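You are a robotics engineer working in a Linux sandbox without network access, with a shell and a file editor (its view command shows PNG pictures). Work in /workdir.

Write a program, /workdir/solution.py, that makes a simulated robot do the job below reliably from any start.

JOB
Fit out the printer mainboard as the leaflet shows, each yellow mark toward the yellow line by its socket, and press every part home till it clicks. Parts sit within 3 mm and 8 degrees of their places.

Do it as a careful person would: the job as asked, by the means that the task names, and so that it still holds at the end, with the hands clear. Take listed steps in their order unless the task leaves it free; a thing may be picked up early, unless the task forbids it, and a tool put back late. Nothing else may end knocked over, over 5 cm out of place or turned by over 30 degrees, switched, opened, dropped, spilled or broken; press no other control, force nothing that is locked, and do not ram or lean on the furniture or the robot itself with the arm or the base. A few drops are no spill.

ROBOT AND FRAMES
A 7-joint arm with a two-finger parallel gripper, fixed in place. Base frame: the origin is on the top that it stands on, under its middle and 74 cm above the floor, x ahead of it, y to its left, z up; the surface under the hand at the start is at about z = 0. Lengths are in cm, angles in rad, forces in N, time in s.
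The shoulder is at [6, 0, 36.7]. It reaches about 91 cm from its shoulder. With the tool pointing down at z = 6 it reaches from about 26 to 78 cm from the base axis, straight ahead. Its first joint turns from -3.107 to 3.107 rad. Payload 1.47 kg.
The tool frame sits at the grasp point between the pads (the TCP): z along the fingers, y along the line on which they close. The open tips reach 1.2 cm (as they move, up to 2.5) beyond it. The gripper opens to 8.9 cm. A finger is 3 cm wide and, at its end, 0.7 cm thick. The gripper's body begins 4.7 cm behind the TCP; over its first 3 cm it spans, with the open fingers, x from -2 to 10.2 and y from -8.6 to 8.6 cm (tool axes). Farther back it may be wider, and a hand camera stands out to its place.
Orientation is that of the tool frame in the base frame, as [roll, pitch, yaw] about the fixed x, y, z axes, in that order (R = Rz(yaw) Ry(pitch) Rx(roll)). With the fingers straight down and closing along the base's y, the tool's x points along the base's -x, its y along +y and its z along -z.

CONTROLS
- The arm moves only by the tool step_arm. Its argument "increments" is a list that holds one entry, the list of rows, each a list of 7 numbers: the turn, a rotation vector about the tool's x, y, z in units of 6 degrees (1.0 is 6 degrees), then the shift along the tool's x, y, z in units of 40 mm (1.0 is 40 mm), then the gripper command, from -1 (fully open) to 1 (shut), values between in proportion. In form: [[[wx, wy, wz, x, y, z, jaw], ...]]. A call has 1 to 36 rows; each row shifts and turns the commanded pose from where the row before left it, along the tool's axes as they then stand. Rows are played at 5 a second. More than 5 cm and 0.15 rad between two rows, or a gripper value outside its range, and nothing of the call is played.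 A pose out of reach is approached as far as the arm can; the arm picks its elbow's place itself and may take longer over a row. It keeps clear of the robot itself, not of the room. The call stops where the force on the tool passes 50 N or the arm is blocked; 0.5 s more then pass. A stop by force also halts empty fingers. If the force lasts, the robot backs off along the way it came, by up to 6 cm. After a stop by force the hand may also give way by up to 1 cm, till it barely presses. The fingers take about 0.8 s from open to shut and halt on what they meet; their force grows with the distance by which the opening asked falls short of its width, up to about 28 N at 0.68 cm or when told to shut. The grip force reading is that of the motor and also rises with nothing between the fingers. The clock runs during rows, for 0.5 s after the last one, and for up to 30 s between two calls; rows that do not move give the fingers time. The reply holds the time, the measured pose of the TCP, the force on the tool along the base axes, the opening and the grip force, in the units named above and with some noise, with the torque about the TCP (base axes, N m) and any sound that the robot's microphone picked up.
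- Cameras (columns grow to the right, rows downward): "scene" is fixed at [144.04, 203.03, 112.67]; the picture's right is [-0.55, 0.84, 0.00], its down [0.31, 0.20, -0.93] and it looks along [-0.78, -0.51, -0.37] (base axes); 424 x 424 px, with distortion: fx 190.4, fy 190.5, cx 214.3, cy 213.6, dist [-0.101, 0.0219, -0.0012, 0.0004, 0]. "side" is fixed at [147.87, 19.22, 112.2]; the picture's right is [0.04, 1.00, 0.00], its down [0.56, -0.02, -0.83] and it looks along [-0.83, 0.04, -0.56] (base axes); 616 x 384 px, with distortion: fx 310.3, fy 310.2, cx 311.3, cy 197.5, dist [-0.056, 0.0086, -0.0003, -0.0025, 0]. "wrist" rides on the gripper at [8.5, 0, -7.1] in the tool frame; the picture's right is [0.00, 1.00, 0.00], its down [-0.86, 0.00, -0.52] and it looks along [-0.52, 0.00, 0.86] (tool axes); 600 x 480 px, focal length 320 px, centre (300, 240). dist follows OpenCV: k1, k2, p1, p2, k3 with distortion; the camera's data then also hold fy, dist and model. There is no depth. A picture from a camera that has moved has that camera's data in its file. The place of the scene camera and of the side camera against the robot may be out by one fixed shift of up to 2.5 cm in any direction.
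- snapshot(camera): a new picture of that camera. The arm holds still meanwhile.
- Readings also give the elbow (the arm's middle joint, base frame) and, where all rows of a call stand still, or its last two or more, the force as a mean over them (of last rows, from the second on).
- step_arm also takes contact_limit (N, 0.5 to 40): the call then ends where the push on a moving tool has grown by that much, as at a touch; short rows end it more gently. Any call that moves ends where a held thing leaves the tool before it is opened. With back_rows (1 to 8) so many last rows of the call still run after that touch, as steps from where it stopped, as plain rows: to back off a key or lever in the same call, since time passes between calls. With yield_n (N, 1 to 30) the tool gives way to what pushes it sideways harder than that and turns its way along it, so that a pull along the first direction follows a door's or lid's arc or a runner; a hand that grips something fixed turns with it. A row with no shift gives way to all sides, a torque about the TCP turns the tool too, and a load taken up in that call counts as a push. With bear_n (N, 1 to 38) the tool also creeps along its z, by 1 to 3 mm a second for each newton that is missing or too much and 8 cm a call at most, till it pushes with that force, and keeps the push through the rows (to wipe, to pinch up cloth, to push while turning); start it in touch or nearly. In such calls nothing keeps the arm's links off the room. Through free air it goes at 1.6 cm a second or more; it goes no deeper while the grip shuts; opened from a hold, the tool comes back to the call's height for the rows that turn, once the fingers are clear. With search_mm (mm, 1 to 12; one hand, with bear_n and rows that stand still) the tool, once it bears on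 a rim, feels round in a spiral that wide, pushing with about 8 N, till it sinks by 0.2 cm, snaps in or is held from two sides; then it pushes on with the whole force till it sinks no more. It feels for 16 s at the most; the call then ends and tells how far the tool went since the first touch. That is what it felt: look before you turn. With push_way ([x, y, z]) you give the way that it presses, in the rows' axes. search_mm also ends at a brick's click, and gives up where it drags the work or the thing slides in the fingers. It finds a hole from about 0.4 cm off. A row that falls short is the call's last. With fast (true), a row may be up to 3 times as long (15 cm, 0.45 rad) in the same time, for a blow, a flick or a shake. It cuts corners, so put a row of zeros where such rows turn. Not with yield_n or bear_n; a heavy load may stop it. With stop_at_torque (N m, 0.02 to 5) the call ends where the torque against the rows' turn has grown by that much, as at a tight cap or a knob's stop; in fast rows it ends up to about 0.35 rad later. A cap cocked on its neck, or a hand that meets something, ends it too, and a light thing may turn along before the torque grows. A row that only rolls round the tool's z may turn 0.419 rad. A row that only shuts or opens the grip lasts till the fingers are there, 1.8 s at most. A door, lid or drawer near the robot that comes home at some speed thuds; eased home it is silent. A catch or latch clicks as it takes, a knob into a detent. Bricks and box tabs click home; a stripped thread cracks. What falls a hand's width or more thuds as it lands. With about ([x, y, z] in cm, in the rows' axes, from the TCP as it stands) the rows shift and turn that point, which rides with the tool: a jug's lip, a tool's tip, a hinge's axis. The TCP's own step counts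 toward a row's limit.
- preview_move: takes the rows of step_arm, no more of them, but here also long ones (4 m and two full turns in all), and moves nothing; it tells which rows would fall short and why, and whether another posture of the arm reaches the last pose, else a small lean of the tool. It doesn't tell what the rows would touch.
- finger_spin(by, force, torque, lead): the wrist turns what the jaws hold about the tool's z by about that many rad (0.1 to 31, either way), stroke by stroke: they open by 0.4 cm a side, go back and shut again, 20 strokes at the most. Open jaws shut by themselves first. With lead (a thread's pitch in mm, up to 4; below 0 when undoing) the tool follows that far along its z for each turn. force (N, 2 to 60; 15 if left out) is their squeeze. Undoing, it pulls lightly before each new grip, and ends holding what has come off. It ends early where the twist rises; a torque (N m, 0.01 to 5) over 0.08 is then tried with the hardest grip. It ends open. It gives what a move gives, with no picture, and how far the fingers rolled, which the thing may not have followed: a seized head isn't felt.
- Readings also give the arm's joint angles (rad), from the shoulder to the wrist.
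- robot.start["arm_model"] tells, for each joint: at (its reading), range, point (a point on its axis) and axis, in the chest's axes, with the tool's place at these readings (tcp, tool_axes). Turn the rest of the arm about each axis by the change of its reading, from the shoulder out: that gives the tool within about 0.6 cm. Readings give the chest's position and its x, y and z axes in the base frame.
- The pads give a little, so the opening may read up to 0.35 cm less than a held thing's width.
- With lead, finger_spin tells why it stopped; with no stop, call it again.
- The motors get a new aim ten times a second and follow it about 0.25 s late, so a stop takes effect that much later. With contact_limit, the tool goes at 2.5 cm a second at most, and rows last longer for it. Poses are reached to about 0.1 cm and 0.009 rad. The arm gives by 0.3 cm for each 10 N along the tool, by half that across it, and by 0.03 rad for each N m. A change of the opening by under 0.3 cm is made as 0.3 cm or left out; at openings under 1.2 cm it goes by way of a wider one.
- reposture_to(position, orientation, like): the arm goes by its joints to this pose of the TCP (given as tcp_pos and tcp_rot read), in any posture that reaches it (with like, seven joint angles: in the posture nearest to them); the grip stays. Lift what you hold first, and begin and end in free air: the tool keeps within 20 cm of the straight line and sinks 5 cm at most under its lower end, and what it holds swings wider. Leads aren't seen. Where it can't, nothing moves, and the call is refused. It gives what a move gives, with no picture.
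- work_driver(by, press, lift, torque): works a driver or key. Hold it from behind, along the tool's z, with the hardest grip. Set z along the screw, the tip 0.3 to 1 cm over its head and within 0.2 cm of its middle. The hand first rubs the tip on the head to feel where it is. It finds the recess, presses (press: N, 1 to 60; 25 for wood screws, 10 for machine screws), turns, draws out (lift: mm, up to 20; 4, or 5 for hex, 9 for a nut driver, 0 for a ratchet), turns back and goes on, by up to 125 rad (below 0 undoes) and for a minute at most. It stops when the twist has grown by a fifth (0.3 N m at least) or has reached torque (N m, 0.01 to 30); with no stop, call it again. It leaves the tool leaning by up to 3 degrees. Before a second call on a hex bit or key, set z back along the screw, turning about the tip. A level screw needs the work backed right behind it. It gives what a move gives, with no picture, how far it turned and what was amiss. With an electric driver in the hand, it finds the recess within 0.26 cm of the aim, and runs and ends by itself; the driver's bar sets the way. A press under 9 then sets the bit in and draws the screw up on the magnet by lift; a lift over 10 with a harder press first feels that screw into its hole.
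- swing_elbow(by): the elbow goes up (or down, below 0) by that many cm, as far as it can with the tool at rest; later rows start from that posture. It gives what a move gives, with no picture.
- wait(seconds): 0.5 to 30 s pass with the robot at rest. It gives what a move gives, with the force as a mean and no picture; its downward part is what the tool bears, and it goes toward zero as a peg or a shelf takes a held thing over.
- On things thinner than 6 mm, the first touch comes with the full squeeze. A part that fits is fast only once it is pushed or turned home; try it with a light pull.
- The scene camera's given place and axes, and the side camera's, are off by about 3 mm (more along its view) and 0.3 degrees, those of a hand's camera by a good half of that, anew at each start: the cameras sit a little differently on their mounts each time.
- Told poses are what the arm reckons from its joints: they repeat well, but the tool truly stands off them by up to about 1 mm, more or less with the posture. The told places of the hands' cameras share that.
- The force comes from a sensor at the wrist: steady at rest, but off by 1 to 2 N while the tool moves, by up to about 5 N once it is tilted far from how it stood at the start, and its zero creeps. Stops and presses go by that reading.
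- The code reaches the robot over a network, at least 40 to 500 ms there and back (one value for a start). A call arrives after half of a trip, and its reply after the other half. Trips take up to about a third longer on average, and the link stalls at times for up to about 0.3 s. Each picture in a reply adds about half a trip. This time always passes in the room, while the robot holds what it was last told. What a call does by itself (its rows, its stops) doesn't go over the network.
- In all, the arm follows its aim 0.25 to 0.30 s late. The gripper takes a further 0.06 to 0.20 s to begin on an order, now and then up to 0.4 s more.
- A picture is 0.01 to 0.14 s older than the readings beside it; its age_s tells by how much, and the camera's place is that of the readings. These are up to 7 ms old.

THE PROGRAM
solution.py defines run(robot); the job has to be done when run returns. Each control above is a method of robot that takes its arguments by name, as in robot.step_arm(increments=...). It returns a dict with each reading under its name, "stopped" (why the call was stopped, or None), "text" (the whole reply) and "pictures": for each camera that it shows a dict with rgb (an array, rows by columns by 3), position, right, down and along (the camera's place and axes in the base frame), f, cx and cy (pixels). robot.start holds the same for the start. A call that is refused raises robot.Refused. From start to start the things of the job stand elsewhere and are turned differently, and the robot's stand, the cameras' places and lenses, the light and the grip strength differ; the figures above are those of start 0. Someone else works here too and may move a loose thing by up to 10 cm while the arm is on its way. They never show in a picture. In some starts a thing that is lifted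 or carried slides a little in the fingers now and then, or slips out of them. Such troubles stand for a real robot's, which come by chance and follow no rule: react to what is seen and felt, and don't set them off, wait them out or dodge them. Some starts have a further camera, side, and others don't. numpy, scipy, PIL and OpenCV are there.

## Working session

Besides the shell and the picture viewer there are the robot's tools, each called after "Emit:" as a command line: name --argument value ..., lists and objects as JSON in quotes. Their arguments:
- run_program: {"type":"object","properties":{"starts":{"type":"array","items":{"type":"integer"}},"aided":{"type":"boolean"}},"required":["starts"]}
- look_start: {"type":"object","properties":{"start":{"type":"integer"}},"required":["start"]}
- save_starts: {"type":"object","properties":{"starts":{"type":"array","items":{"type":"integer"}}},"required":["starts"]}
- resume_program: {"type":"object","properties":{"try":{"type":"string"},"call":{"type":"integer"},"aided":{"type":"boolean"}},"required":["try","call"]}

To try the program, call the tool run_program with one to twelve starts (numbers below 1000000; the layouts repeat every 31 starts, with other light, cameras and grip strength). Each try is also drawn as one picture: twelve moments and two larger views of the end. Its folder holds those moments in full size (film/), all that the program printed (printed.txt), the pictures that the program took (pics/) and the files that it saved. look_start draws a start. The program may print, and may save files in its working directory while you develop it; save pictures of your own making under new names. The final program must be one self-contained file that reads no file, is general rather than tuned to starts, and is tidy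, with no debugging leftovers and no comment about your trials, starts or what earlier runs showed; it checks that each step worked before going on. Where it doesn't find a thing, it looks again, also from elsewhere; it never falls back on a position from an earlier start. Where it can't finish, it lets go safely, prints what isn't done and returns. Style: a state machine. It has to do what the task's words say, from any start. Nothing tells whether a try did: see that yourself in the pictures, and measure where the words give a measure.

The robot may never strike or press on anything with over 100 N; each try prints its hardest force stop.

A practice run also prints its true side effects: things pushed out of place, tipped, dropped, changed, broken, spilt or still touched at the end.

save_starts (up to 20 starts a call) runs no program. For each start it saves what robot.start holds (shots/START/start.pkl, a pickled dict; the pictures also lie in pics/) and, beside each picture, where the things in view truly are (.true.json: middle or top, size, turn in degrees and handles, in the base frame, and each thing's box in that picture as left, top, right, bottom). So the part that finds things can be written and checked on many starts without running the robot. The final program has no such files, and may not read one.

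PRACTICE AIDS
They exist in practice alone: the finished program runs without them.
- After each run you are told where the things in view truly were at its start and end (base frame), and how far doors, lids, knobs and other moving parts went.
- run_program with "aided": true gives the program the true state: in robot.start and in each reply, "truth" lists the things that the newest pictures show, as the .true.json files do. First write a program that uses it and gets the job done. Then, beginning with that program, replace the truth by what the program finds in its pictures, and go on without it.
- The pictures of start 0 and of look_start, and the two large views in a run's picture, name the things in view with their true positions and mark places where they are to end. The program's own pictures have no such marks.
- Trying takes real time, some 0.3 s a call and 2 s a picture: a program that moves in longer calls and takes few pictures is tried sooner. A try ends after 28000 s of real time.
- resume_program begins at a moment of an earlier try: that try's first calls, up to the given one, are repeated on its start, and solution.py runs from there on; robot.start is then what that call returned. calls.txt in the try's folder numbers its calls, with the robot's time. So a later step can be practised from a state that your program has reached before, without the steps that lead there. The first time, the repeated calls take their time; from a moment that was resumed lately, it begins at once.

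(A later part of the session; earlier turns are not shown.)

```bash
cd /workdir && cat src/f_job.py
```

```text
# ---------------------------------------------------------------- the job

@dataclass(eq=False)
class Part:
    """One part to be fitted. Its poses are in the kit's frame."""
    kind: Kind
    seat: np.ndarray                                # its socket in the mainboard's frame
    socket: np.ndarray = field(default_factory=pose)
    place: np.ndarray = None                        # where it was last seen, or left
    foams: list = field(default_factory=list)       # pads that it can be stood in
    home: bool = False
    backward: bool = False


class Job:
    """The state machine. Each state is a method that returns the next state, or None at the end."""

    TRAVEL_HEIGHT = 13.0    # of the TCP
    PICKS = 14              # per part
    SOFT, LIGHT, FIRM = 2.5, 17.0, 36.0     # pushes
    # Where a part is tried, one after another, across and along the line on which the fingers close.
    FEELS = [(0, 0), (0, 0), (0.25, 0), (-0.25, 0), (0, 0.2), (0, -0.2), (0.45, 0), (-0.45, 0)]

    def __init__(self, robot):
        self.robot, self.arm = robot, Arm(robot)
        self.kinematics = self.arm.kinematics
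        self.parts = [Part(kind, level(x, y, kind.seat)) for kind in KINDS for x, y in kind.sockets]
        self.kit, self.leaflet, self.board, self.foams = None, None, np.eye(4), []
        self.mount = inverse(self.arm.tool) @ camera_pose(robot.start["pictures"]["wrist"])
        self.gains = np.ones(3)
        self.part = self.move = None
        self.held = None                    # the part's pose in the tool frame
        self.unloaded = np.zeros(3)         # the force reading just before the part was taken
        self.pressed = self.reviewed = False
        self.picks = self.setbacks = 0
        self.shunned = []                   # tool poses that did not serve
        self.misses = []                    # where the present part seemed to be, but could not be taken

    def run(self):
        state = self.seek_kit
        while state:
            try:
                state = state()
            except Slipped:
                state = self.after_slip
            except (Blocked, KitMoved) as setback:
                self.setbacks += 1
                if self.setbacks > 25:
                    break
                state = self.seek_kit if isinstance(setback, KitMoved) else self.after_block
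        self.finish()

    # ------------------------------------------------------------ what is known

    def scene(self, without=None):
        things = [(TRAY, np.eye(4)), (MAINBOARD, self.board)] + self.foams + [
            (part.kind.shape, part.place) for part in self.parts if part is not without and part.place is not None]
        # Till the leaflet has been seen, all the space behind the tray counts as taken by it.
        leaflets = [self.kit @ pose((x, 13.5, 0)) @ LEANING for x in (-12, 12)]
        return [(shape, self.kit @ place) for shape, place in things] + [
            (LEAFLET, T) for T in (leaflets if self.leaflet is None else [self.leaflet])]

    def around(self, shape):
        return [thing for thing in self.scene(self.part) if thing[0] is not shape]

    def note_board(self, T):
        """Notes where the mainboard is. Goals and fitted parts share the sockets' poses, and follow."""
        self.board = inverse(self.kit) @ T
        for part in self.parts:
            part.socket[:] = self.board @ part.seat

    def planner(self):
        return Planner(self.kinematics, Terrain(self.scene(self.part)), self.kit, self.shunned)

    def note_place(self, T):
        """Notes where the present part is; a round one is given its handiest turn."""
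        place = inverse(self.kit) @ T
        if self.part.kind.turns > 2:
            centre, z = apply(place, self.part.kind.shape.centre), place[:3, 2]
            z = UP * np.sign(z[2]) if abs(z[2]) > 0.985 else unit(z * (1, 1, abs(z[2]) > 0.15))
            x = np.array([1.0, 0, 0]) if abs(z[2]) == 1 else unit(np.cross(UP, z))
            place = pose(centre, np.column_stack([x, np.cross(z, x), z])) @ pose(-self.part.kind.shape.centre)
        self.part.place = place

    def in_socket(self, part, lean, height):
        x, y, z = part.place[:3, 3] - part.socket[:3, 3]
        turned = abs(wrap(heading(part.place) * part.kind.turns)) / part.kind.turns
        return np.hypot(x, y) < 0.2 and z < height and tilt(part.place) < lean and turned < 0.14

    def in_foam(self):
        return any(distance(self.part.place, foam) < 0.5 for foam in self.part.foams)

    def way_out(self):
        """The level shift that draws the held part out from under an edge, if it lies under one."""
        terrain, place = Terrain(self.scene(self.part)), self.arm.aim @ self.held
        points, normals, _, areas = self.part.kind.shape.surface
        shifts = np.array([(r * np.cos(a), r * np.sin(a), 0) for r in (0, 0.3, 0.6, 1, 1.5) for a in circle(16)])
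        part = apply(place, points) + normals @ place[:3, :3].T * (0.2, 0.2, 0) + shifts[:, None]
        fingers = apply(self.arm.aim, both_fingers(FINGER, self.arm.opening + 0.2)) + shifts[:, None]
        covered = np.sqrt((terrain.height(part) > part[..., 2] + 0.25) @ areas)
        costs = covered + 0.2 * np.linalg.norm(shifts, axis=1) + 9 * (terrain.clearance(fingers) < -0.1)
        return shifts[0 if self.in_foam() or costs.min() > covered[0] else costs.argmin()]

    # ------------------------------------------------------------ moving and looking

    def aloft(self, tool):
        """The tool pose, raised till the held part passes over everything on the kit."""
        return raised(tool, max(0, 6 - apply(tool @ self.held, self.part.kind.shape.corners)[..., 2].min()))

    def clear(self, terrain, joints):
        tool = self.kinematics.forward(joints)[0]
        points = [apply(tool, np.vstack([HAND, grid((-2, 2), (-2, 2), [4.5])])), self.kinematics.underside(joints)]
        if self.arm.held_width:
            # A held part may swing round in the fingers.
            tip = fingertip(self.arm.opening) * UP
            reach = np.linalg.norm(apply(self.held, self.part.kind.shape.corners) - tip, axis=-1).max()
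            points.append(apply(tool, tip) + reach * grid(cells(5), cells(5), [-1]) - UP)
        return terrain.clearance(np.vstack(points), berth=2) > 0.5

    def rise(self, height):
        if self.arm.tool[2, 3] < height - 0.5:
            self.arm.glide(raised(self.arm.aim, height - self.arm.aim[2, 3]))

    def route(self, terrain, target):
        """A height at which the swing over to a target is clear, and the joints at its end; else None."""
        for height in self.TRAVEL_HEIGHT + np.array([0, 2, 5, 9, 16, 24, -3]):
            ends = [raised(T, max(0, height - T[2, 3])) for T in (self.arm.tool, target)]
            start, end = (self.kinematics.posture(T, seed) for T, seed in zip(ends, (self.arm.joints, None)))
            start = self.arm.joints if start is None else start
            if end is not None and all(self.clear(terrain, joints) for joints in np.linspace(start, end, 14)[2:-1]):
                return height, end
        return None

    def travel(self, target):
        """Goes up, swings over to above the target and comes down; by way of the mainboard if it has to."""
        terrain = Terrain(self.scene())
        stops = [target]
        if not self.route(terrain, target):
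            middle = apply(self.kit, (0, -4, self.TRAVEL_HEIGHT))
            stops.insert(0, pointing_down(middle, self.kinematics.azimuth(middle)))
        for stop in stops:
            route = self.route(terrain, stop)
            if not route:
                raise Blocked("no clear way")
            height, joints = route
            self.rise(height)
            self.arm.swing(raised(stop, max(0, height - stop[2, 3])), joints)
        if height > target[2, 3] + 0.1:
            self.arm.go(target)

    def viewpoint(self, point, yaw, span, slant):
        """A tool pose from which the camera sees a point from span away, leaning if it has to."""
        terrain = Terrain(self.scene())
        upright = pointing_down((0, 0, 0), yaw) @ pose((span * np.sin(slant) - 8.5, 0, 7.1 - span * np.cos(slant)))
        for lean in (0, 0.15, -0.15, 0.3, -0.3, 0.5, -0.5, 0.7):
            target = pose(point, lean * np.cross(UP, self.kinematics.inward(point))) @ upright
            joints = self.kinematics.posture(target)
            if joints is not None and self.clear(terrain, joints) and self.route(terrain, target):
                return target
        return None

    def snapshot(self):
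        self.arm.settle()
        picture = self.robot.snapshot(camera="wrist")["pictures"]["wrist"]
        view = View(picture, self.arm.tool, self.mount, self.arm.opening)
        view.rgb *= self.gains
        return view

    def look(self):
        """Takes a picture, and brings the poses of the tray and the mainboard up to date with it."""
        view = self.snapshot()
        view.balance(self.scene(self.part))
        places = []
        for shape, T in self.scene()[:2]:
            view.expect(self.around(shape))
            guess = level(*T[:2, 3], 0, heading(T))
            count = len(view.outline(shape, guess)[0])
            if count > 25:
                fitted, edges = fit(shape, guess, [view], (0.2, 0.2, 0.04, 0.001, 0.001, 0.01), (14, 8, 4, 2))
                if shape is MAINBOARD and count > 150 and edges < 0.4:
                    raise KitMoved
                T = fitted if edges > 0.5 else T
            places.append(T)
        self.kit = places[0]
        self.note_board(places[1])
        view.expect(self.scene(self.part))
        return view

    def look_around(self, point, count, span, slant, first=0.0):
        """Views of a point from that many sides."""
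        yaws = self.kinematics.azimuth(point) + first + circle(count) - circle(count).mean()
        views = []
        for yaw in yaws[::1 if self.arm.joints[6] > 0 else -1]:
            target = self.viewpoint(point, yaw, span, slant)
            if target is not None:
                self.travel(target)
                views.append(self.look())
        return views

    def glimpses(self, part, views):
        """The poses that a loose part may have by these views, the likeliest first."""
        kind, terrain = part.kind, Terrain(self.scene(part))
        others = set(kind.shape.paint) - {PAINT["mixed"], PAINT["hole"]}
        spots = [spot for view in views
                 for spot in view.spots(kind.paints, 0.7, 0.3, 4 * kind.shape.radius ** 2, others)]
        points = [point for point in merged(spots) if terrain.height(point) < terrain.LOW
                  and (np.abs(apply(inverse(self.kit), point)) < (55, 36, terrain.LOW)).all()]
        near = self.kit @ (part.socket if part.place is None else part.place)
        points.sort(key=lambda point: distance(pose(point), near))
        sightings = [find_loose(kind.shape, point, views, terrain, self.likely(part)) for point in points[:8]]
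        sightings.sort(key=lambda seen: -seen.merit / (8 + distance(seen.place, near)))
        return [seen.place for seen in sightings if seen.sure]

    def likely(self, part):
        return [self.kit @ place for place in [part.socket] + part.foams]

    def sight_held(self, view):
        """Looks whether the part has slid down in the fingers, and notes it if so."""
        shape, guess = self.part.kind.shape, view.tool @ self.held
        view.expect(self.scene(self.part), IN_SHADE)
        shifts = np.linspace(-1.1, 0.5, 33)
        turns = np.tile(guess[:3, :3], (len(shifts), 1, 1))
        gains = view.evidence(shape, turns, guess[:3, 3] + np.outer(shifts, UP))[0]
        shifted = raised(guess, shifts[(gains - 0.3 * np.abs(shifts)).argmax()])
        seen = sight(shape, shifted, [view], 0.003 + 0.2 * np.r_[np.abs(guess[2, :3]), 0, 0, 0], (4, 3, 2))
        if seen.edges > 0.5 and distance(seen.place, guess) > 0.12:
            self.held = inverse(view.tool) @ seen.place

    def push(self, target, light, firm, wiggle=0.0):
        """Pushes the part down, step by step, toward a tool pose; tells whether it went in.

        The force stays light as long as the part stands high and has not begun to sink. Where it
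        stands high or binds, the hand circles by the wiggle, so that the pins find their way.
        """
        arm, stroke = self.arm, self.part.kind.stroke
        arm.go(raised(target, stroke + 0.7))
        zero, inward = arm.force, self.kinematics.inward(target[:3, 3])
        arm.glide(raised(target, stroke + 0.2), stride=0.2, contact_limit=4)
        aside, force, met, sway = np.zeros(3), np.zeros(3), None, 0.0
        for depth in np.arange(arm.aim[2, 3] - target[2, 3] - 0.3, -2.8, -0.2):
            # The arm flexes outward under load, so its aim has to move inward.
            aside += 0.008 * force * (1, 1, 0)
            aim, before = pose(aside + 0.026 * max(force[2], 0) * inward + depth * UP) @ target, arm.tool
            loop = [pose((sway * np.cos(a), sway * np.sin(a), 0)) @ aim for a in circle(8) if sway]
            if not arm.glide(*loop, aim, pressing=True):
                break
            force, short = arm.force - zero, arm.tool[2, 3] - target[2, 3]
            if arm.clicked or short < -0.4:
                break
            if force[2] > self.SOFT:
                met = min(short, stroke) if met is None else met
                high = short > stroke - 0.25
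                stuck = high and met - short < 0.1
                skid = max(np.hypot(*(arm.tool - before)[:2, 3]) / (0.2 + wiggle / 2),
                           np.hypot(*(arm.tool - target)[:2, 3]) / (0.4 + wiggle / 2))
                if skid > 1 or force[2] > (light if stuck else firm):
                    return not stuck
                sway = wiggle if high else wiggle / 2 * (force[2] > 24)
        return arm.clicked or met is not None

    # ------------------------------------------------------------ states

    def seek_kit(self):
        """Looks down from high up, in one direction after another, till the kit is seen."""
        self.rise(42)
        for yaw, reach in ((-0.5, 52), (0.4, 52), (1.0, 52), (-1.1, 52), (-0.4, 40), (0.6, 40), (0.0, 60)):
            target = pose(self.kinematics.shoulder * (1, 1, 0)) @ level(0, 0, 0, yaw) @ pointing_down((reach, 0, 42), 0)
            self.arm.swing(target, self.kinematics.posture(target))
            view = self.snapshot()
            gains = view.greying()
            view.rgb *= gains
            seen = find_kit(view)
            if seen and seen.edges > 0.65:
                self.kit, self.gains = level(*seen.place[:2, 3], 0, heading(seen.place)), self.gains * gains
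                if self.arm.held_width:
                    return self.carry
                return self.locate if self.part else self.calibrate
        return None

    def calibrate(self):
        """Finds how the camera sits on the hand, from views of the mainboard all round."""
        middle, views = apply(self.kit, (0, 0, BOARD_TOP)), []
        for turn in (-2.3, -0.8, 0.8, 2.3):
            target = self.viewpoint(middle, self.kinematics.azimuth(middle) + turn, 19, 0.33)
            if target is not None:
                self.travel(target)
                views.append(self.snapshot())
                views[-1].balance(self.scene())
                views[-1].expect(self.around(MAINBOARD))
        board, edges = fit(MAINBOARD, self.kit, views, (1, 1, 0.03, 0.001, 0.001, 0.05),
                           (20, 14, 9, 6, 4, 3, 2), mount_play=(0.2, 0.2, 0.3, 0.005, 0.005, 0.005))
        if edges < 0.65:
            raise KitMoved
        self.mount = inverse(views[0].tool) @ views[0].camera
        self.kit = board
        self.note_board(board)
        return self.next_part if self.foams else self.survey

    def survey(self):
        """Finds the leaflet, and the parts on both sides of the mainboard, most of them in foam pads."""
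        views = [view for side in SIDES
                 for view in self.look_around(apply(self.kit, (side * 21.5, 1.5, FOAM_TOP)), 3, 27, 0.27)]
        for view in views:
            view.expect(self.around(LEAFLET))
        self.leaflet = find_leaflet(self.kit, views)
        for kind in sorted((kind for kind in KINDS if kind.foam), key=lambda kind: -kind.shape.radius):
            for view in views:
                view.expect(self.scene())
            for part, T in zip([part for part in self.parts if part.kind is kind], find_packed(kind, views)):
                part.place = inverse(self.kit) @ T
                part.foams = [part.place]
                self.foams.append((foam_shape(kind), part.place))
        for view in views:
            view.expect(self.scene())
        for part in self.parts:
            for T in self.glimpses(part, views)[:1] if not part.kind.foam else ():
                part.place = inverse(self.kit) @ T
        return self.next_part

    def next_part(self):
        self.part = next((part for part in self.parts if not part.home), None)
        self.move, self.picks, self.pressed, self.misses = None, 0, False, []
        if not self.part:
            return None if self.reviewed else self.review
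        if self.part.place is self.part.socket:
            return self.press
        packed = self.part.foams and self.part.place is self.part.foams[0]
        return self.approach if packed else self.locate

    def locate(self):
        """Searches for the part, first where it was last, and measures its pose from three sides."""
        part, shape = self.part, self.part.kind.shape
        self.arm.set_opening(7, wait=False)
        stations = [(x, y, 1) for y in (-10, 4, -22) for x in (22, 0, -22)]
        stations += [(side * x, y, 0) for x, y in ((40, -4), (34, 16)) for side in SIDES]
        if part.place is not None:
            stations = [part.place[:3, 3]] * 2 + sorted(stations, key=lambda s: distance(pose(s), part.place))
        for count, station in enumerate(stations * 2):
            views = self.look_around(apply(self.kit, station), 1, 32, 0.27, first=(0, 1.6, -1.6, 2.6)[count % 4])
            for T in self.glimpses(part, views)[:3]:
                # What has deceived thrice gets its turn only after all other places.
                if count < len(stations) and sum(distance(T, miss) < 2 for miss in self.misses) == 3:
                    continue
                point = apply(T, shape.centre)
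                close = self.look_around(point, 3, 19, 0.45)
                close += views * (len(close) < 3)
                seen = find_loose(shape, point, close, Terrain(self.scene(part)), self.likely(part))
                if seen.sure and len(close) > 1:
                    self.note_place(way_round(part.kind, seen.place, close))
                    return self.judge
        return None

    def judge(self):
        """Decides what the part, as it has just been seen, still needs."""
        part = self.part
        self.picks += 1
        if self.picks > self.PICKS:
            return None
        low = 0.25 if self.pressed else part.kind.stroke - 0.1
        return self.press if self.in_socket(part, 0.15, low) else self.approach

    def approach(self):
        """Plans a grasp, goes above it and, where the camera sees the part from there, checks it."""
        part = self.part
        self.move = self.planner().next_move(part)
        if not self.move:
            self.misses.append(self.kit @ part.place)
            return self.locate
        grasp = self.kit @ part.place @ self.move.spin @ self.move.grasp
        self.travel(raised(grasp, self.TRAVEL_HEIGHT - grasp[2, 3]))
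        self.arm.set_opening(self.move.width + self.move.gaps[0])
        if tilt(grasp) > 2.85 and tilt(part.place) < 0.1:
            view = self.look()
            seen = sight(part.kind.shape, self.kit @ part.place, [view], (0.2, 0.2, 0.01, 0.004, 0.004, 0.03))
            if seen.edges < 0.5:
                return self.locate
            self.note_place(seen.place)
        return self.grip

    def grip(self):
        arm, move = self.arm, self.move
        place = self.kit @ self.part.place @ move.spin
        grasp = place @ move.grasp
        way = unit(UP - grasp[2, 1] * grasp[:3, 1])
        arm.go(pose(2.5 * way) @ grasp)
        self.unloaded = arm.force
        if arm.glide(pose(0.3 * way) @ grasp, stride=0.3, contact_limit=5):
            arm.glide(grasp, stride=0.12)
            # Fingers that bear on something could wedge it as they shut.
            if arm.force[2] > self.unloaded[2] + 2:
                arm.glide(pose(0.1 * way) @ arm.tool, pressing=True)
            if arm.pinch(move.width) and (abs(arm.opening - move.width) < 0.25 or move.rough):
                arm.held_width = arm.opening
                x, _, z = (inverse(arm.tool) @ grasp)[:3, 3]
                self.held = pose((x, 0, z)) @ inverse(move.grasp)
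                self.pressed = False
                # A part that sticks in its socket is only set straight: lifting it might lift the board.
                lodged = self.in_socket(self.part, 0.25, self.part.kind.stroke + 0.1)
                return self.insert if lodged and move.goal.what == "socket" else self.lift
            arm.set_opening(arm.opening + move.gaps[0])
        self.shunned.append(grasp)
        self.misses.append(place)
        return self.locate

    def lift(self):
        """Lifts the part in two stages, and sets it back where the weight tells that more has come along."""
        arm, grasp = self.arm, self.arm.aim
        free = pose(self.way_out()) @ grasp
        for stage in ([raised(free, 0.05), raised(free, 0.7)], [raised(free, 1.2), self.aloft(raised(free, 1.2))]):
            arm.glide(*stage, stride=1)
            if arm.force[2] < self.unloaded[2] - 1.5:
                arm.settle()
            if arm.force[2] < self.unloaded[2] - 1.5 and not self.in_foam():
                arm.glide(grasp, stride=0.3, contact_limit=10)
                arm.set_opening(self.move.width + self.move.gaps[0])
                self.shunned += [grasp] * 3
                return self.locate
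        return self.carry

    def carry(self):
        """Brings the part over its goal."""
        arm = self.arm
        start, end = self.aloft(arm.aim), self.aloft(self.kit @ self.move.goal.place @ inverse(self.held))
        self.rise(start[2, 3])
        joints = self.kinematics.posture(end)
        if joints is None or min(tilt(start), tilt(end)) < 2.7 or start[2, 3] > 20:
            self.travel(end)
            return self.align
        # Turn the way round that keeps the last joint within its range.
        turn = joints[0] - joints[6] - self.kinematics.azimuth(start[:3, 3]) + arm.joints[6]
        turn += wrap(heading(end) - heading(start) - turn)
        rest = twist(inverse(level(0, 0, 0, turn) @ start) @ end)[3:]
        count = int(max(distance(start, end) / 2.8, (abs(turn) + np.linalg.norm(rest)) / 0.13)) + 1
        arm.go(*[pose(start[:3, 3] + share * (end - start)[:3, 3], share * turn * UP)
                 @ pose(turn=start[:3, :3]) @ pose(turn=share * rest) for share in np.arange(1, count + 1) / count])
        return self.align

    def align(self):
        """Looks at the goal, and at the part in the fingers, just before it is set in."""
        if self.move.goal.what == "flat":
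            return self.set_down
        self.sight_held(self.look())
        return self.insert

    def set_down(self):
        target = raised(self.kit @ self.move.goal.place @ inverse(self.held), self.move.fall)
        self.shunned.append(target)
        self.arm.go(raised(target, 1.2))
        self.arm.glide(raised(target, -0.1), stride=0.12, contact_limit=3)
        return self.let_go

    def insert(self):
        """Pushes the part in; where its pins stay on the rim, it looks again and feels around."""
        arm, move = self.arm, self.move
        arm.clicked = False
        for count, (x, y) in enumerate(self.FEELS):
            target = self.kit @ move.goal.place @ inverse(self.held)
            target[:3, 3] += x * np.cross(UP, target[:3, 1]) + y * target[:3, 1]
            if move.goal.what == "foam":
                entered = self.push(target, self.LIGHT / 2, self.SOFT, wiggle=0.4)
            else:
                entered = self.push(target, self.FIRM if count == 1 else self.LIGHT, self.FIRM, wiggle=0.4)
                entered = arm.clicked or entered and arm.tool[2, 3] < target[2, 3] + 0.3
            if entered:
                return self.let_go
            arm.glide(arm.tool, pressing=True)
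            arm.go(raised(arm.tool, 0.5), raised(arm.tool, 2 if count == 0 else 0.7))
            if count == 0:
                self.sight_held(self.look())
        move.retried = True
        raise Blocked("the part does not go in")

    def let_go(self):
        """Takes the load off the part, so that it can't spring away, and opens the fingers."""
        arm = self.arm
        self.part.place = inverse(self.kit) @ arm.tool @ self.held
        arm.glide(raised(arm.tool, 0.1 * (self.move.goal.what == "socket" and not arm.clicked)), pressing=True)
        arm.set_opening(arm.opening + self.move.gaps[1])
        arm.glide(raised(arm.aim, 1), raised(arm.aim, 2), raised(arm.aim, max(3, self.TRAVEL_HEIGHT - arm.aim[2, 3])))
        return self.check if self.move.goal.what == "socket" else self.locate

    def check(self):
        """A part that was heard going home is done; else it looks how the part sits."""
        part = self.part
        if self.arm.clicked:
            part.place, part.home = part.socket, True
            return self.next_part
        view = self.look()
        seen = max((sight(part.kind.shape, self.kit @ raised(part.socket, height), [view],
                          (0.04, 0.04, 0.15, 0.03, 0.03, 0.03), (4, 3, 2)) for height in (0, 0.3, 0.6)),
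                   key=lambda sighting: sighting.merit)
        self.note_place(seen.place)
        return self.judge if seen.edges > 0.6 and self.in_socket(part, 0.15, part.kind.stroke - 0.1) else self.locate

    def press(self):
        """Presses on the part with the shut fingertips."""
        arm, part, planner = self.arm, self.part, self.planner()
        crown = apply(self.kit @ part.socket, part.kind.crown) + fingertip(0) * UP
        targets = [pointing_down(crown, heading(self.kit) + yaw) for yaw in circle(4)]
        target = min(targets, key=lambda T: planner.strain(T) - 5 * min(planner.room(T, np.zeros((1, 3)), [0])[0], 0.3))
        self.travel(raised(target, 3))
        arm.set_opening(0)
        arm.clicked, self.pressed = False, True
        self.push(target, self.LIGHT, self.FIRM + 4)
        # A part that bears the full force all the way down has clicked before.
        arm.clicked |= arm.force[2] > 30 and abs(arm.tool[2, 3] - target[2, 3]) < 0.25
        arm.go(raised(arm.tool, 0.5), raised(arm.tool, self.TRAVEL_HEIGHT - arm.tool[2, 3]))
        return self.check

    def after_slip(self):
        self.part.place = inverse(self.kit) @ level(*self.arm.tool[:2, 3], BOARD_TOP)
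        self.arm.set_opening(self.move.width + self.move.gaps[1])
        return self.locate

    def after_block(self):
        """Shuns the pose that was not reached. A held part is tried once more, then taken back."""
        part, move = self.part, self.move
        if self.arm.held_width:
            self.shunned.append(self.kit @ move.goal.place @ move.grasp)
            if move.retried:
                what = "foam" if move.goal.what == "socket" else "flat"
                move.goal, move.fall = Goal(part.place @ move.spin, what), 0
            move.retried = True
            return self.carry
        if move:
            self.shunned.append(self.kit @ part.place @ move.spin @ move.grasp)
        return self.locate if part else self.seek_kit

    def review(self):
        """Looks over the whole board once more; a part that is in doubt will be pressed again."""
        views = self.look_around(apply(self.kit, (0, 0, SEAT)), 2, 24, 0.27)
        for part in self.parts:
            for view in views:
                view.expect(self.scene(part))
            seen = sight(part.kind.shape, self.kit @ part.socket, views, (0.1, 0.1, 0.2, 0.05, 0.05, 0.05), (4, 3, 2))
            part.place = inverse(self.kit) @ seen.place
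            part.home = seen.edges > 0.45 and self.in_socket(part, 0.12, 0.25) and not self.arm.popped
            part.backward = way_round(part.kind, seen.place, views) is not seen.place
            part.place = part.socket
        self.reviewed = True
        return self.next_part

    def finish(self):
        """Sets down what is still held, takes the hand clear and reports."""
        try:
            if self.arm.held_width:
                self.arm.glide(raised(self.arm.aim, -self.arm.aim[2, 3]), stride=0.4, contact_limit=3)
                self.arm.set_opening(self.arm.opening + 1)
            self.rise(22)
        except (Blocked, Slipped):
            print("The hand could not be taken clear.")
        missing = [part.kind.name for part in self.parts if part.backward or not part.home]
        print("Not done: " + ", ".join(missing) if missing else "All parts are pressed home.")


def run(robot):
    Job(robot).run()
```

```bash
cd /workdir && head -60 runs/022_start169/log.txt | cut -c1-240; grep -n "KitMoved" runs/022_start169/log.txt | head; cat dev/lib.py; cat dev/h_log.py
```

```text
> seek_kit None cpu1
   #1 step t2 [18.25 -36.64 41.99] F [0.1, 0.0, -0.2] o 8.87 j -1.3 -0.3 0.1 2.1 0.0 1.4 1.9  
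   #2 repo t4 [51.66 -24.89 41.97] F [0.2, -0.2, 0.2] o 8.87 j -0.5 0.1 0.0 1.6 -0.0 1.4 0.0  
   #3 wait t6 [51.62 -24.93 41.98] F [0.2, -0.1, 0.1] o 8.87 j -0.5 0.1 0.0 1.6 -0.0 1.4 0.0  
   #4 snap 1
> calibrate None cpu3
   #5 repo t11 [-2.33 -0.50 13.40] F [0.0, -0.1, 0.1] o 8.87 j -0.5 0.4 -0.1 2.1 0.0 0.6 2.3  
   #6 wait t12 [-2.34 -0.51 13.39] F [0.3, 0.0, 0.0] o 8.87 j -0.5 0.4 -0.1 2.1 0.0 0.6 2.3  
   #7 snap 2
   #8 repo t15 [0.35 -2.32 13.39] F [0.2, 0.2, 0.1] o 8.87 j -0.6 0.3 0.0 2.2 -0.0 0.6 0.8  
   #9 wait t16 [0.34 -2.31 13.40] F [0.1, 0.2, 0.1] o 8.87 j -0.6 0.3 0.0 2.2 -0.0 0.6 0.8  
   #10 snap 3
   #11 repo t19 [2.30 0.42 13.37] F [0.1, 0.1, 0.1] o 8.87 j -0.7 0.3 0.0 2.2 -0.0 0.6 -0.8  
   #12 wait t20 [2.31 0.43 13.37] F [0.1, 0.2, 0.0] o 8.87 j -0.7 0.3 0.0 2.2 -0.0 0.6 -0.8  
   #13 snap 4
   #14 repo t23 [-0.30 2.32 13.40] F [0.1, 0.1, 0.0] o 8.87 j -0.7 0.4 0.0 2.1 -0.0 0.6 -2.3  
   #15 wait t24 [-0.27 2.32 13.41] F [0.1, 0.1, 0.0] o 8.87 j -0.7 0.4 0.0 2.1 -0.0 0.6 -2.3  
   #16 snap 5
  mount [ 8.6531 -0.1124 -7.2282 -0.4272 -0.427   1.5288] gains [1.05 1.08 1.12]
> survey None cpu4
   #17 repo t26 [22.13 2.63 21.35] F [0.2, 0.3, 0.0] o 8.87 j -1.0 -0.2 -0.0 2.6 -0.0 0.7 -2.1  
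   #18 wait t27 [22.12 2.64 21.35] F [0.2, 0.2, 0.1] o 8.87 j -1.0 -0.2 -0.0 2.6 -0.0 0.7 -2.1  
   #19 snap 6
   kit d [0.00 0.03 -0.02] b [0.05 -0.04 -0.01 0.08]
   #20 repo t31 [22.20 0.39 21.32] F [0.2, 0.3, 0.1] o 8.87 j -1.1 -0.2 0.1 2.7 0.0 0.7 -0.0  
   #21 wait t32 [22.20 0.40 21.31] F [0.3, 0.2, 0.2] o 8.87 j -1.1 -0.2 0.1 2.7 0.0 0.7 -0.0  
   #22 snap 7
   kit d [-0.04 0.03 -0.03] b [-0.03 0.06 0.01 -0.13]
   #23 repo t36 [20.26 1.45 21.38] F [0.2, 0.1, 0.1] o 8.87 j -1.0 -0.2 0.0 2.6 -0.0 0.7 2.1  
   #24 wait t36 [20.27 1.44 21.38] F [0.2, 0.2, 0.1] o 8.87 j -1.0 -0.2 0.0 2.6 -0.0 0.7 2.1  
   #25 snap 8
   kit d [-0.00 -0.05 -0.02] b [-0.06 -0.02 -0.01 0.01]
   #26 repo t40 [-22.55 0.86 21.45] F [0.1, 0.1, 0.0] o 8.87 j -0.4 0.9 -0.0 0.9 0.0 1.2 2.1  
   #27 wait t42 [-22.55 0.84 21.44] F [0.2, 0.1, 0.0] o 8.87 j -0.4 0.9 -0.0 0.9 0.0 1.2 2.1  
   #28 snap 9
   kit d [0.07 0.07 0.12] b [0.07 0.02 0.01 -0.01]
   #29 repo t45 [-20.35 0.96 21.42] F [0.3, 0.2, 0.0] o 8.87 j -0.5 0.8 -0.0 1.1 0.0 1.2 0.0  
   #30 wait t46 [-20.35 0.95 21.42] F [0.3, 0.2, 0.1] o 8.87 j -0.5 0.8 -0.0 1.1 0.0 1.2 -0.0  
   #31 snap 10
   kit d [-0.01 -0.07 -0.05] b [0.00 0.01 -0.02 0.00]
   #32 repo t50 [-21.65 2.79 21.33] F [0.1, 0.1, 0.1] o 8.87 j -0.5 0.9 0.0 0.9 -0.0 1.2 -2.1  
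   #33 wait t52 [-21.65 2.80 21.34] F [0.1, -0.1, 0.0] o 8.87 j -0.5 0.9 0.0 0.9 -0.0 1.2 -2.1  
   #34 snap 11
   kit d [0.05 0.00 0.02] b [0.03 0.00 0.03 -0.03]
  loose n6 e0.14 c0.17 g-0.0 [10.27 -4.82 1.62] z [0.45 0.33 0.83] x [-0.85 -0.12 0.51]
  loose n6 e0.00 c0.90 g-0.0 [7.44 -0.10 3.25] z [-0.14 -0.99 -0.02] x [0.00 0.02 -1.00]
  loose n6 e0.85 c0.87 g-0.0 [9.35 4.41 4.33] z [0.85 0.17 -0.50] x [-0.52 0.09 -0.85]
  loose n6 e0.46 c0.41 g-0.0 [15.59 1.41 3.25] z [0.03 -0.09 1.00] x [-0.88 -0.48 -0.02]
  loose n6 e1.00 c0.73 g4.3 [16.92 -10.59 0.83] z [0.00 -0.00 1.00] x [0.99 -0.11 -0.00]
  loose n6 e0.24 c0.13 g-0.0 [-10.89 -4.36 2.96] z [0.92 -0.02 0.39] x [0.38 -0.25 -0.89]
  loose n6 e0.31 c0.14 g-0.0 [-10.79 -0.05 2.98] z [0.94 -0.01 0.33] x [0.33 0.07 -0.94]
  loose n6 e0.29 c0.13 g-0.0 [-10.91 4.42 2.98] z [0.94 -0.02 0.34] x [0.33 -0.18 -0.93]
  leaflet [-8.15 16.20 0.22]
  wheel [16.92 -10.59 0.08]
  missing []
> next_part None cpu56
> approach (0, 'relay') cpu56
  plan socket [-5.81 4.42 3.39] close [1 0 0] tip [0.00 0.05 0.36] lean 8 7 w 1.53 [1.00 1.00] fall 0.00 cost 0.65
   #35 repo t86 [-21.88 8.25 13.01] F [0.1, 0.1, 0.0] o 8.87 j -0.5 1.1 -0.0 0.9 -0.1 1.1 1.1  
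   #36 step t87 [-21.87 8.25 12.98] F [0.1, 0.1, 0.1] o 2.57 j -0.5 1.1 -0.0 0.9 -0.1 1.1 1.1  
1210:!! KitMoved()
1238:!! KitMoved()
1254:!! KitMoved()
1307:!! KitMoved()
1386:!! KitMoved()
1481:!! KitMoved()
1668:!! KitMoved()
import sys,pickle,time,glob,os
_src=''.join(open(f).read() for f in sorted(glob.glob('/workdir/src/[a-y]_*.py')))
open('/tmp/sol.py','w').write(_src); sys.path.insert(0,'/tmp')
from sol import *
import sol
np.set_printoptions(suppress=True,precision=3,linewidth=200)
NAMES={'plug-in relay':0,'stepper driver':1,'teal radio module':2,'purple processor module':3,'blue fuse':4,'red fuse':5,'menu wheel':6,'screen module':7,'green terminal plug':8}
def tool(s): return pose(s['tcp_pos'],Rotation.from_euler('xyz',s['tcp_rot']).as_matrix())
def load(f,mount=None):
    d=pickle.load(open(f,'rb')); s=d.get('state',d)
    T=tool(s); pic=d['pictures']['wrist']; r=[x for x in OLD if x in f]
    if r:
        dd,e=OLD[r[0]]; C=camera_pose(pic); T=pose(C[:3,3]-dd,pose(turn=-np.radians(e))[:3,:3]@C[:3,:3])@inverse(NOM); mount=NOM@mount
    v=View(pic,T,NOM if mount is None else mount,s['opening']); v.d=d; v.s=s; v.name=f; return v
_a=0.5431
NOM=pose((8.51,0,-7.05),np.array([[0,1,0],[-np.cos(_a),0,-np.sin(_a)],[-np.sin(_a),0,np.cos(_a)]]).T)
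OLD={'010_start31':([-0.056,-0.028,-0.02],[-0.061,0.156,0.069]),'010_start36':([-0.089,0.029,-0.023],[0.042,0.071,-0.086]),'010_start59':([0.055,-0.053,-0.006],[0.102,0.012,-0.015])}
RGB=np.array([cv2.cvtColor(np.float32([[[h,(a+b)/2*(p<180),min(1,(c+d)/2)]]]),cv2.COLOR_HSV2RGB)[0,0]*255 for h,p,a,b,c,d in PAINTS.values()])
def draw(v,items,s=2,gamma=1):
    im=cv2.resize((255*(v.rgb[:,:,::-1].clip(0,255)/255)**gamma).astype(np.uint8),None,fx=s,fy=s,interpolation=cv2.INTER_CUBIC)
    for sh,T in items:
        for p in v.project(apply(inverse(v.camera)@T,v.outline(sh,T)[0]))[0]:
            cv2.circle(im,tuple(((p+.5)*s).astype(int).tolist()),1,(255,255,0),-1)
    return im
def crop(v,sh,T,n=200,items=None):
    c,d=v.project(apply(inverse(v.camera)@T,sh.centre)); r=(sh.radius+.5)*v.focal/d; s=n/2/r
    M=np.array([[s,0,n/2-s*c[0]],[0,s,n/2-s*c[1]]])
    im=cv2.warpAffine(v.rgb[:,:,::-1].clip(0,255).astype(np.uint8),M,(n,n),flags=cv2.INTER_CUBIC)
    for sh,T in items or [(sh,T)]:
        for p in v.project(apply(inverse(v.camera)@T,v.outline(sh,T)[0]))[0]:
            cv2.circle(im,tuple((M@np.r_[p,1]).round().astype(int).tolist()),1,(255,255,0),-1)
    return im
def label(im,t):
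    im=np.ascontiguousarray(im); cv2.putText(im,t,(2,12),0,.42,(0,0,0),3); cv2.putText(im,t,(2,12),0,.42,(255,255,255),1); return im
def tile(ims,cols,out='/tmp/m.png'):
    ims=list(ims)
    while len(ims)%cols: ims.append(ims[0]*0)
    cv2.imwrite(out,np.vstack([np.hstack(ims[i:i+cols]) for i in range(0,len(ims),cols)]))
RESTS=[(0,-21.8,8.5,0),(1,16,8.5,0),(1,21.8,8.5,0),(1,27.6,8.5,90),(1,21.8,1.5,-90),(1,27.6,1.5,0),(2,16,1.5,0),(3,-16,5.5,90),(4,-21.8,1.5,90),(5,-21.8,-5.5,0),(7,19,-5.5,0),(8,-27.6,8.5,0),(8,-27.6,1.5,90),(8,-27.6,-5.5,0)]
def true_kit(start):
    import json
    for f in glob.glob(f'/workdir/shots/{start%31}/pics/*.true.json'):
        d=json.load(open(f)); d=d if isinstance(d,list) else d.get('things',d)
        for t in d:
            if t['name']=='screen module': return level(*t['centre'][:2],0,np.radians(t['yaw']))@pose((-19,5.5,0))
            if t['name']=='plug-in relay': return level(*t['centre'][:2],0,np.radians(t['yaw']))@pose((21.8,-8.5,0))
if os.path.exists('/tmp/m.png'): os.remove('/tmp/m.png')
def reload(f,look=True):
    """a harness snapshot as the job saw it"""
    d=pickle.load(open(f,'rb')); v=load(f,d['mount']); v.rgb*=d['gains']
    kinds=[k for k in KINDS for _ in k.sockets]; v.kind=kinds[d['part']] if d['part'] is not None else None
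    def things(B): return [(foam_shape(k),B@F[0]) for k,F in zip(kinds,d['foams']) if F]+[(k.shape,B@P) for i,(k,P) in enumerate(zip(kinds,d['places'])) if P is not None and i!=d['part']]
    B=d['kit']; M=B@d.get('board',np.eye(4)); rest=[(TRAY,B)]+things(B)+([(LEAFLET,d['leaflet'])] if d.get('leaflet') is not None else []); v.balance(rest+[(MAINBOARD,M)]); v.expect(rest)
    if look and len(v.outline(MAINBOARD,M)[0])>25: M,v.edges=fit(MAINBOARD,level(*M[:2,3],0,heading(M)),[v],(0.2,0.2,0.04,0.001,0.001,0.01),(14,8,4,2))
    v.expect(rest+[(MAINBOARD,M)]); v.kit=B; v.board=M; return v

# ======== dev harness
import pickle,time,traceback,sys,os
LOG=None; JOB=None; NS=[0]; LAST=[0]
def log(*a): print(*a,file=LOG,flush=True)
def f2(v): return '['+' '.join('%.2f'%x for x in np.ravel(v))+']'
class Spy:
    def __init__(s,r): s.r=r; s.start=r.start; s.Refused=r.Refused; s.last=r.start; s.n=0
    def __getattr__(s,name):
        def call(**kw):
            s.n+=1
            try: d=getattr(s.r,name)(**kw)
            except s.r.Refused as e: log('   REFUSED',name,e); raise
            if name=='snapshot':
                J=JOB; NS[0]+=1
                e=dict(pictures=d['pictures'],truth=d.get('truth'),state={k:v for k,v in s.last.items() if k not in('pictures','truth')},kit=J.kit,leaflet=J.leaflet,board=J.board,mount=J.mount,gains=J.gains,held=J.held,part=J.parts.index(J.part) if J.part else None,places=[p.place for p in J.parts],foams=[p.foams for p in J.parts],goal=J.move and (J.move.goal.place,J.move.goal.what),st=J.st)
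                pickle.dump(e,open(f's{NS[0]:03}_{J.st}.pkl','wb')); log(f'   #{s.n} snap',NS[0]); s.truth=d.get('truth')
            elif 'tcp_pos' in d:
                s.last=d; p=d['tcp_pos'] if JOB.kit is None else apply(inverse(JOB.kit),d['tcp_pos'])
                log(f'   #{s.n}',name[:4],'t%.0f'%d['clock'],f2(p),'F',d['contact_force'],'o',d['opening'],'j',' '.join('%.1f'%x for x in d['joint angles']),d['stopped'] or '',{k:v for k,v in d.items() if k not in s.start and not k.startswith(('joints allow','stops so','mean force'))} or '')
            return d
        return call
def _wrap():
    g=globals()
    names=list(Job.__dict__); names=names[names.index('seek_kit'):]
    for n in names:
        if n in('in_socket','lodged') or not callable(getattr(Job,n)) or n.startswith('_'): continue
        def w(self,*a,_f=getattr(Job,n),_n=n):
            self.st=_n; log('>',_n,self.part and (self.parts.index(self.part),self.part.kind.name),'cpu%.0f'%time.process_time())
            try: r=_f(self,*a)
            except (Blocked,Slipped,KitMoved) as e: log('!!',repr(e)); raise
            if _n=='calibrate': log('  mount',twist(self.mount).round(4),'gains',f2(self.gains))
            if _n=='locate' and r and self.robot.truth:
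                P=self.kit@self.part.place; c=apply(P,self.part.kind.shape.centre); t=min((t for t in self.robot.truth if 'centre' in t),key=lambda t:np.linalg.norm(t['centre']-c))
                log('  found tilt %.0f true %s err %.1f'%(np.degrees(tilt(P)),t.get('tilt'),np.linalg.norm(t['centre']-c)),t['name'])
            if _n=='survey': log('  leaflet',None if self.leaflet is None else f2((inverse(self.kit)@self.leaflet)[:3,3])); log('  wheel',self.parts[10].place is not None and f2(self.parts[10].place[:3,3])); log('  missing',[p.kind.name for p in self.parts if p.place is None])
            return r
        setattr(Job,n,w)
    def sg(shape,guess,views,*a,_f=sight):
        s=_f(shape,guess,views,*a); LAST[0]=s
        if sys._getframe(1).f_code.co_qualname.startswith('Job'): log('  sight e%.2f c%.2f g%.1f'%(s.edges,s.colours,s.gain),'d',f2(twist(inverse(guess)@s.place)),'at',f2(twist(inverse(JOB.kit)@s.place)))
        return s
    g['sight']=sg
    def fl(shape,point,views,*a,_f=find_loose):
        s=_f(shape,point,views,*a); log('  loose n%d e%.2f c%.2f g%.1f'%(len(views),s.edges,s.colours,s.gain),f2(apply(inverse(JOB.kit)@s.place,shape.centre)),'z',f2((inverse(JOB.kit)@s.place)[:3,2]),'x',f2((inverse(JOB.kit)@s.place)[:3,0])); return s
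    g['find_loose']=fl
    def lk(self,_f=Job.look):
        k=self.kit; b=k@self.board; v=_f(self); log('   kit d',f2((twist(inverse(k)@self.kit)*[1,1,1,57,57,57])[[0,1,5]]),'b',f2((twist(inverse(b)@self.kit@self.board)*[1,1,1,57,57,57])[[0,1,2,5]]))
        if self.arm.held_width and self.robot.truth:
            c=apply(v.tool@self.held,self.part.kind.shape.centre); t=min((t for t in self.robot.truth if 'centre' in t),key=lambda t:np.linalg.norm(t['centre']-c))
            log('  true',f2(v.tool[:3,:3].T@(t['centre']-c)),'tilt',t.get('tilt'))
        return v
    Job.look=lk
    def nm(self,part,_f=Planner.next_move):
        m=_f(self,part)
        if m:
            a,b=part.place@m.spin@m.grasp,m.goal.place@m.grasp
            log('  plan',m.goal.what+'ROUGH'*m.rough,f2(m.goal.place[:3,3]),'close',m.grasp[:3,1].round().astype(int),'tip',f2(apply(m.grasp,(0,0,fingertip(m.width)))),'lean %.0f %.0f w %.2f'%(*np.degrees(np.arcsin([a[2,0],b[2,0]])),m.width),f2(m.gaps),'fall %.2f cost %.2f'%(m.fall,m.cost))
        else: log('!! no plan')
        return m
    Planner.next_move=nm
    def ps(self,target,*a,_f=Job.push,**k):
        r=_f(self,target,*a,**k); log('  push',('' if r else 'RIM')+'%.2f'%(self.arm.tool-target)[2,3],'click',self.arm.clicked,'F',f2(self.arm.force),'off',f2((inverse(target)@self.arm.tool)[:3,3])); return r
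    Job.push=ps
    def sh(self,view,_f=Job.sight_held):
        o=self.held; h=view.tool@o; _f(self,view); log('  held','%.2f'%(LAST[0].place-h)[2,3],'e%.1f'%LAST[0].edges,'' if o is self.held else 'SLID')
    Job.sight_held=sh
def hook(job): pass
def run(robot):
    global LOG,JOB
    LOG=open('log.txt','w'); _wrap(); JOB=Job(Spy(robot)); hook(JOB)
    try: JOB.run()
    except Exception: log(traceback.format_exc()); print(traceback.format_exc()[-400:])
```

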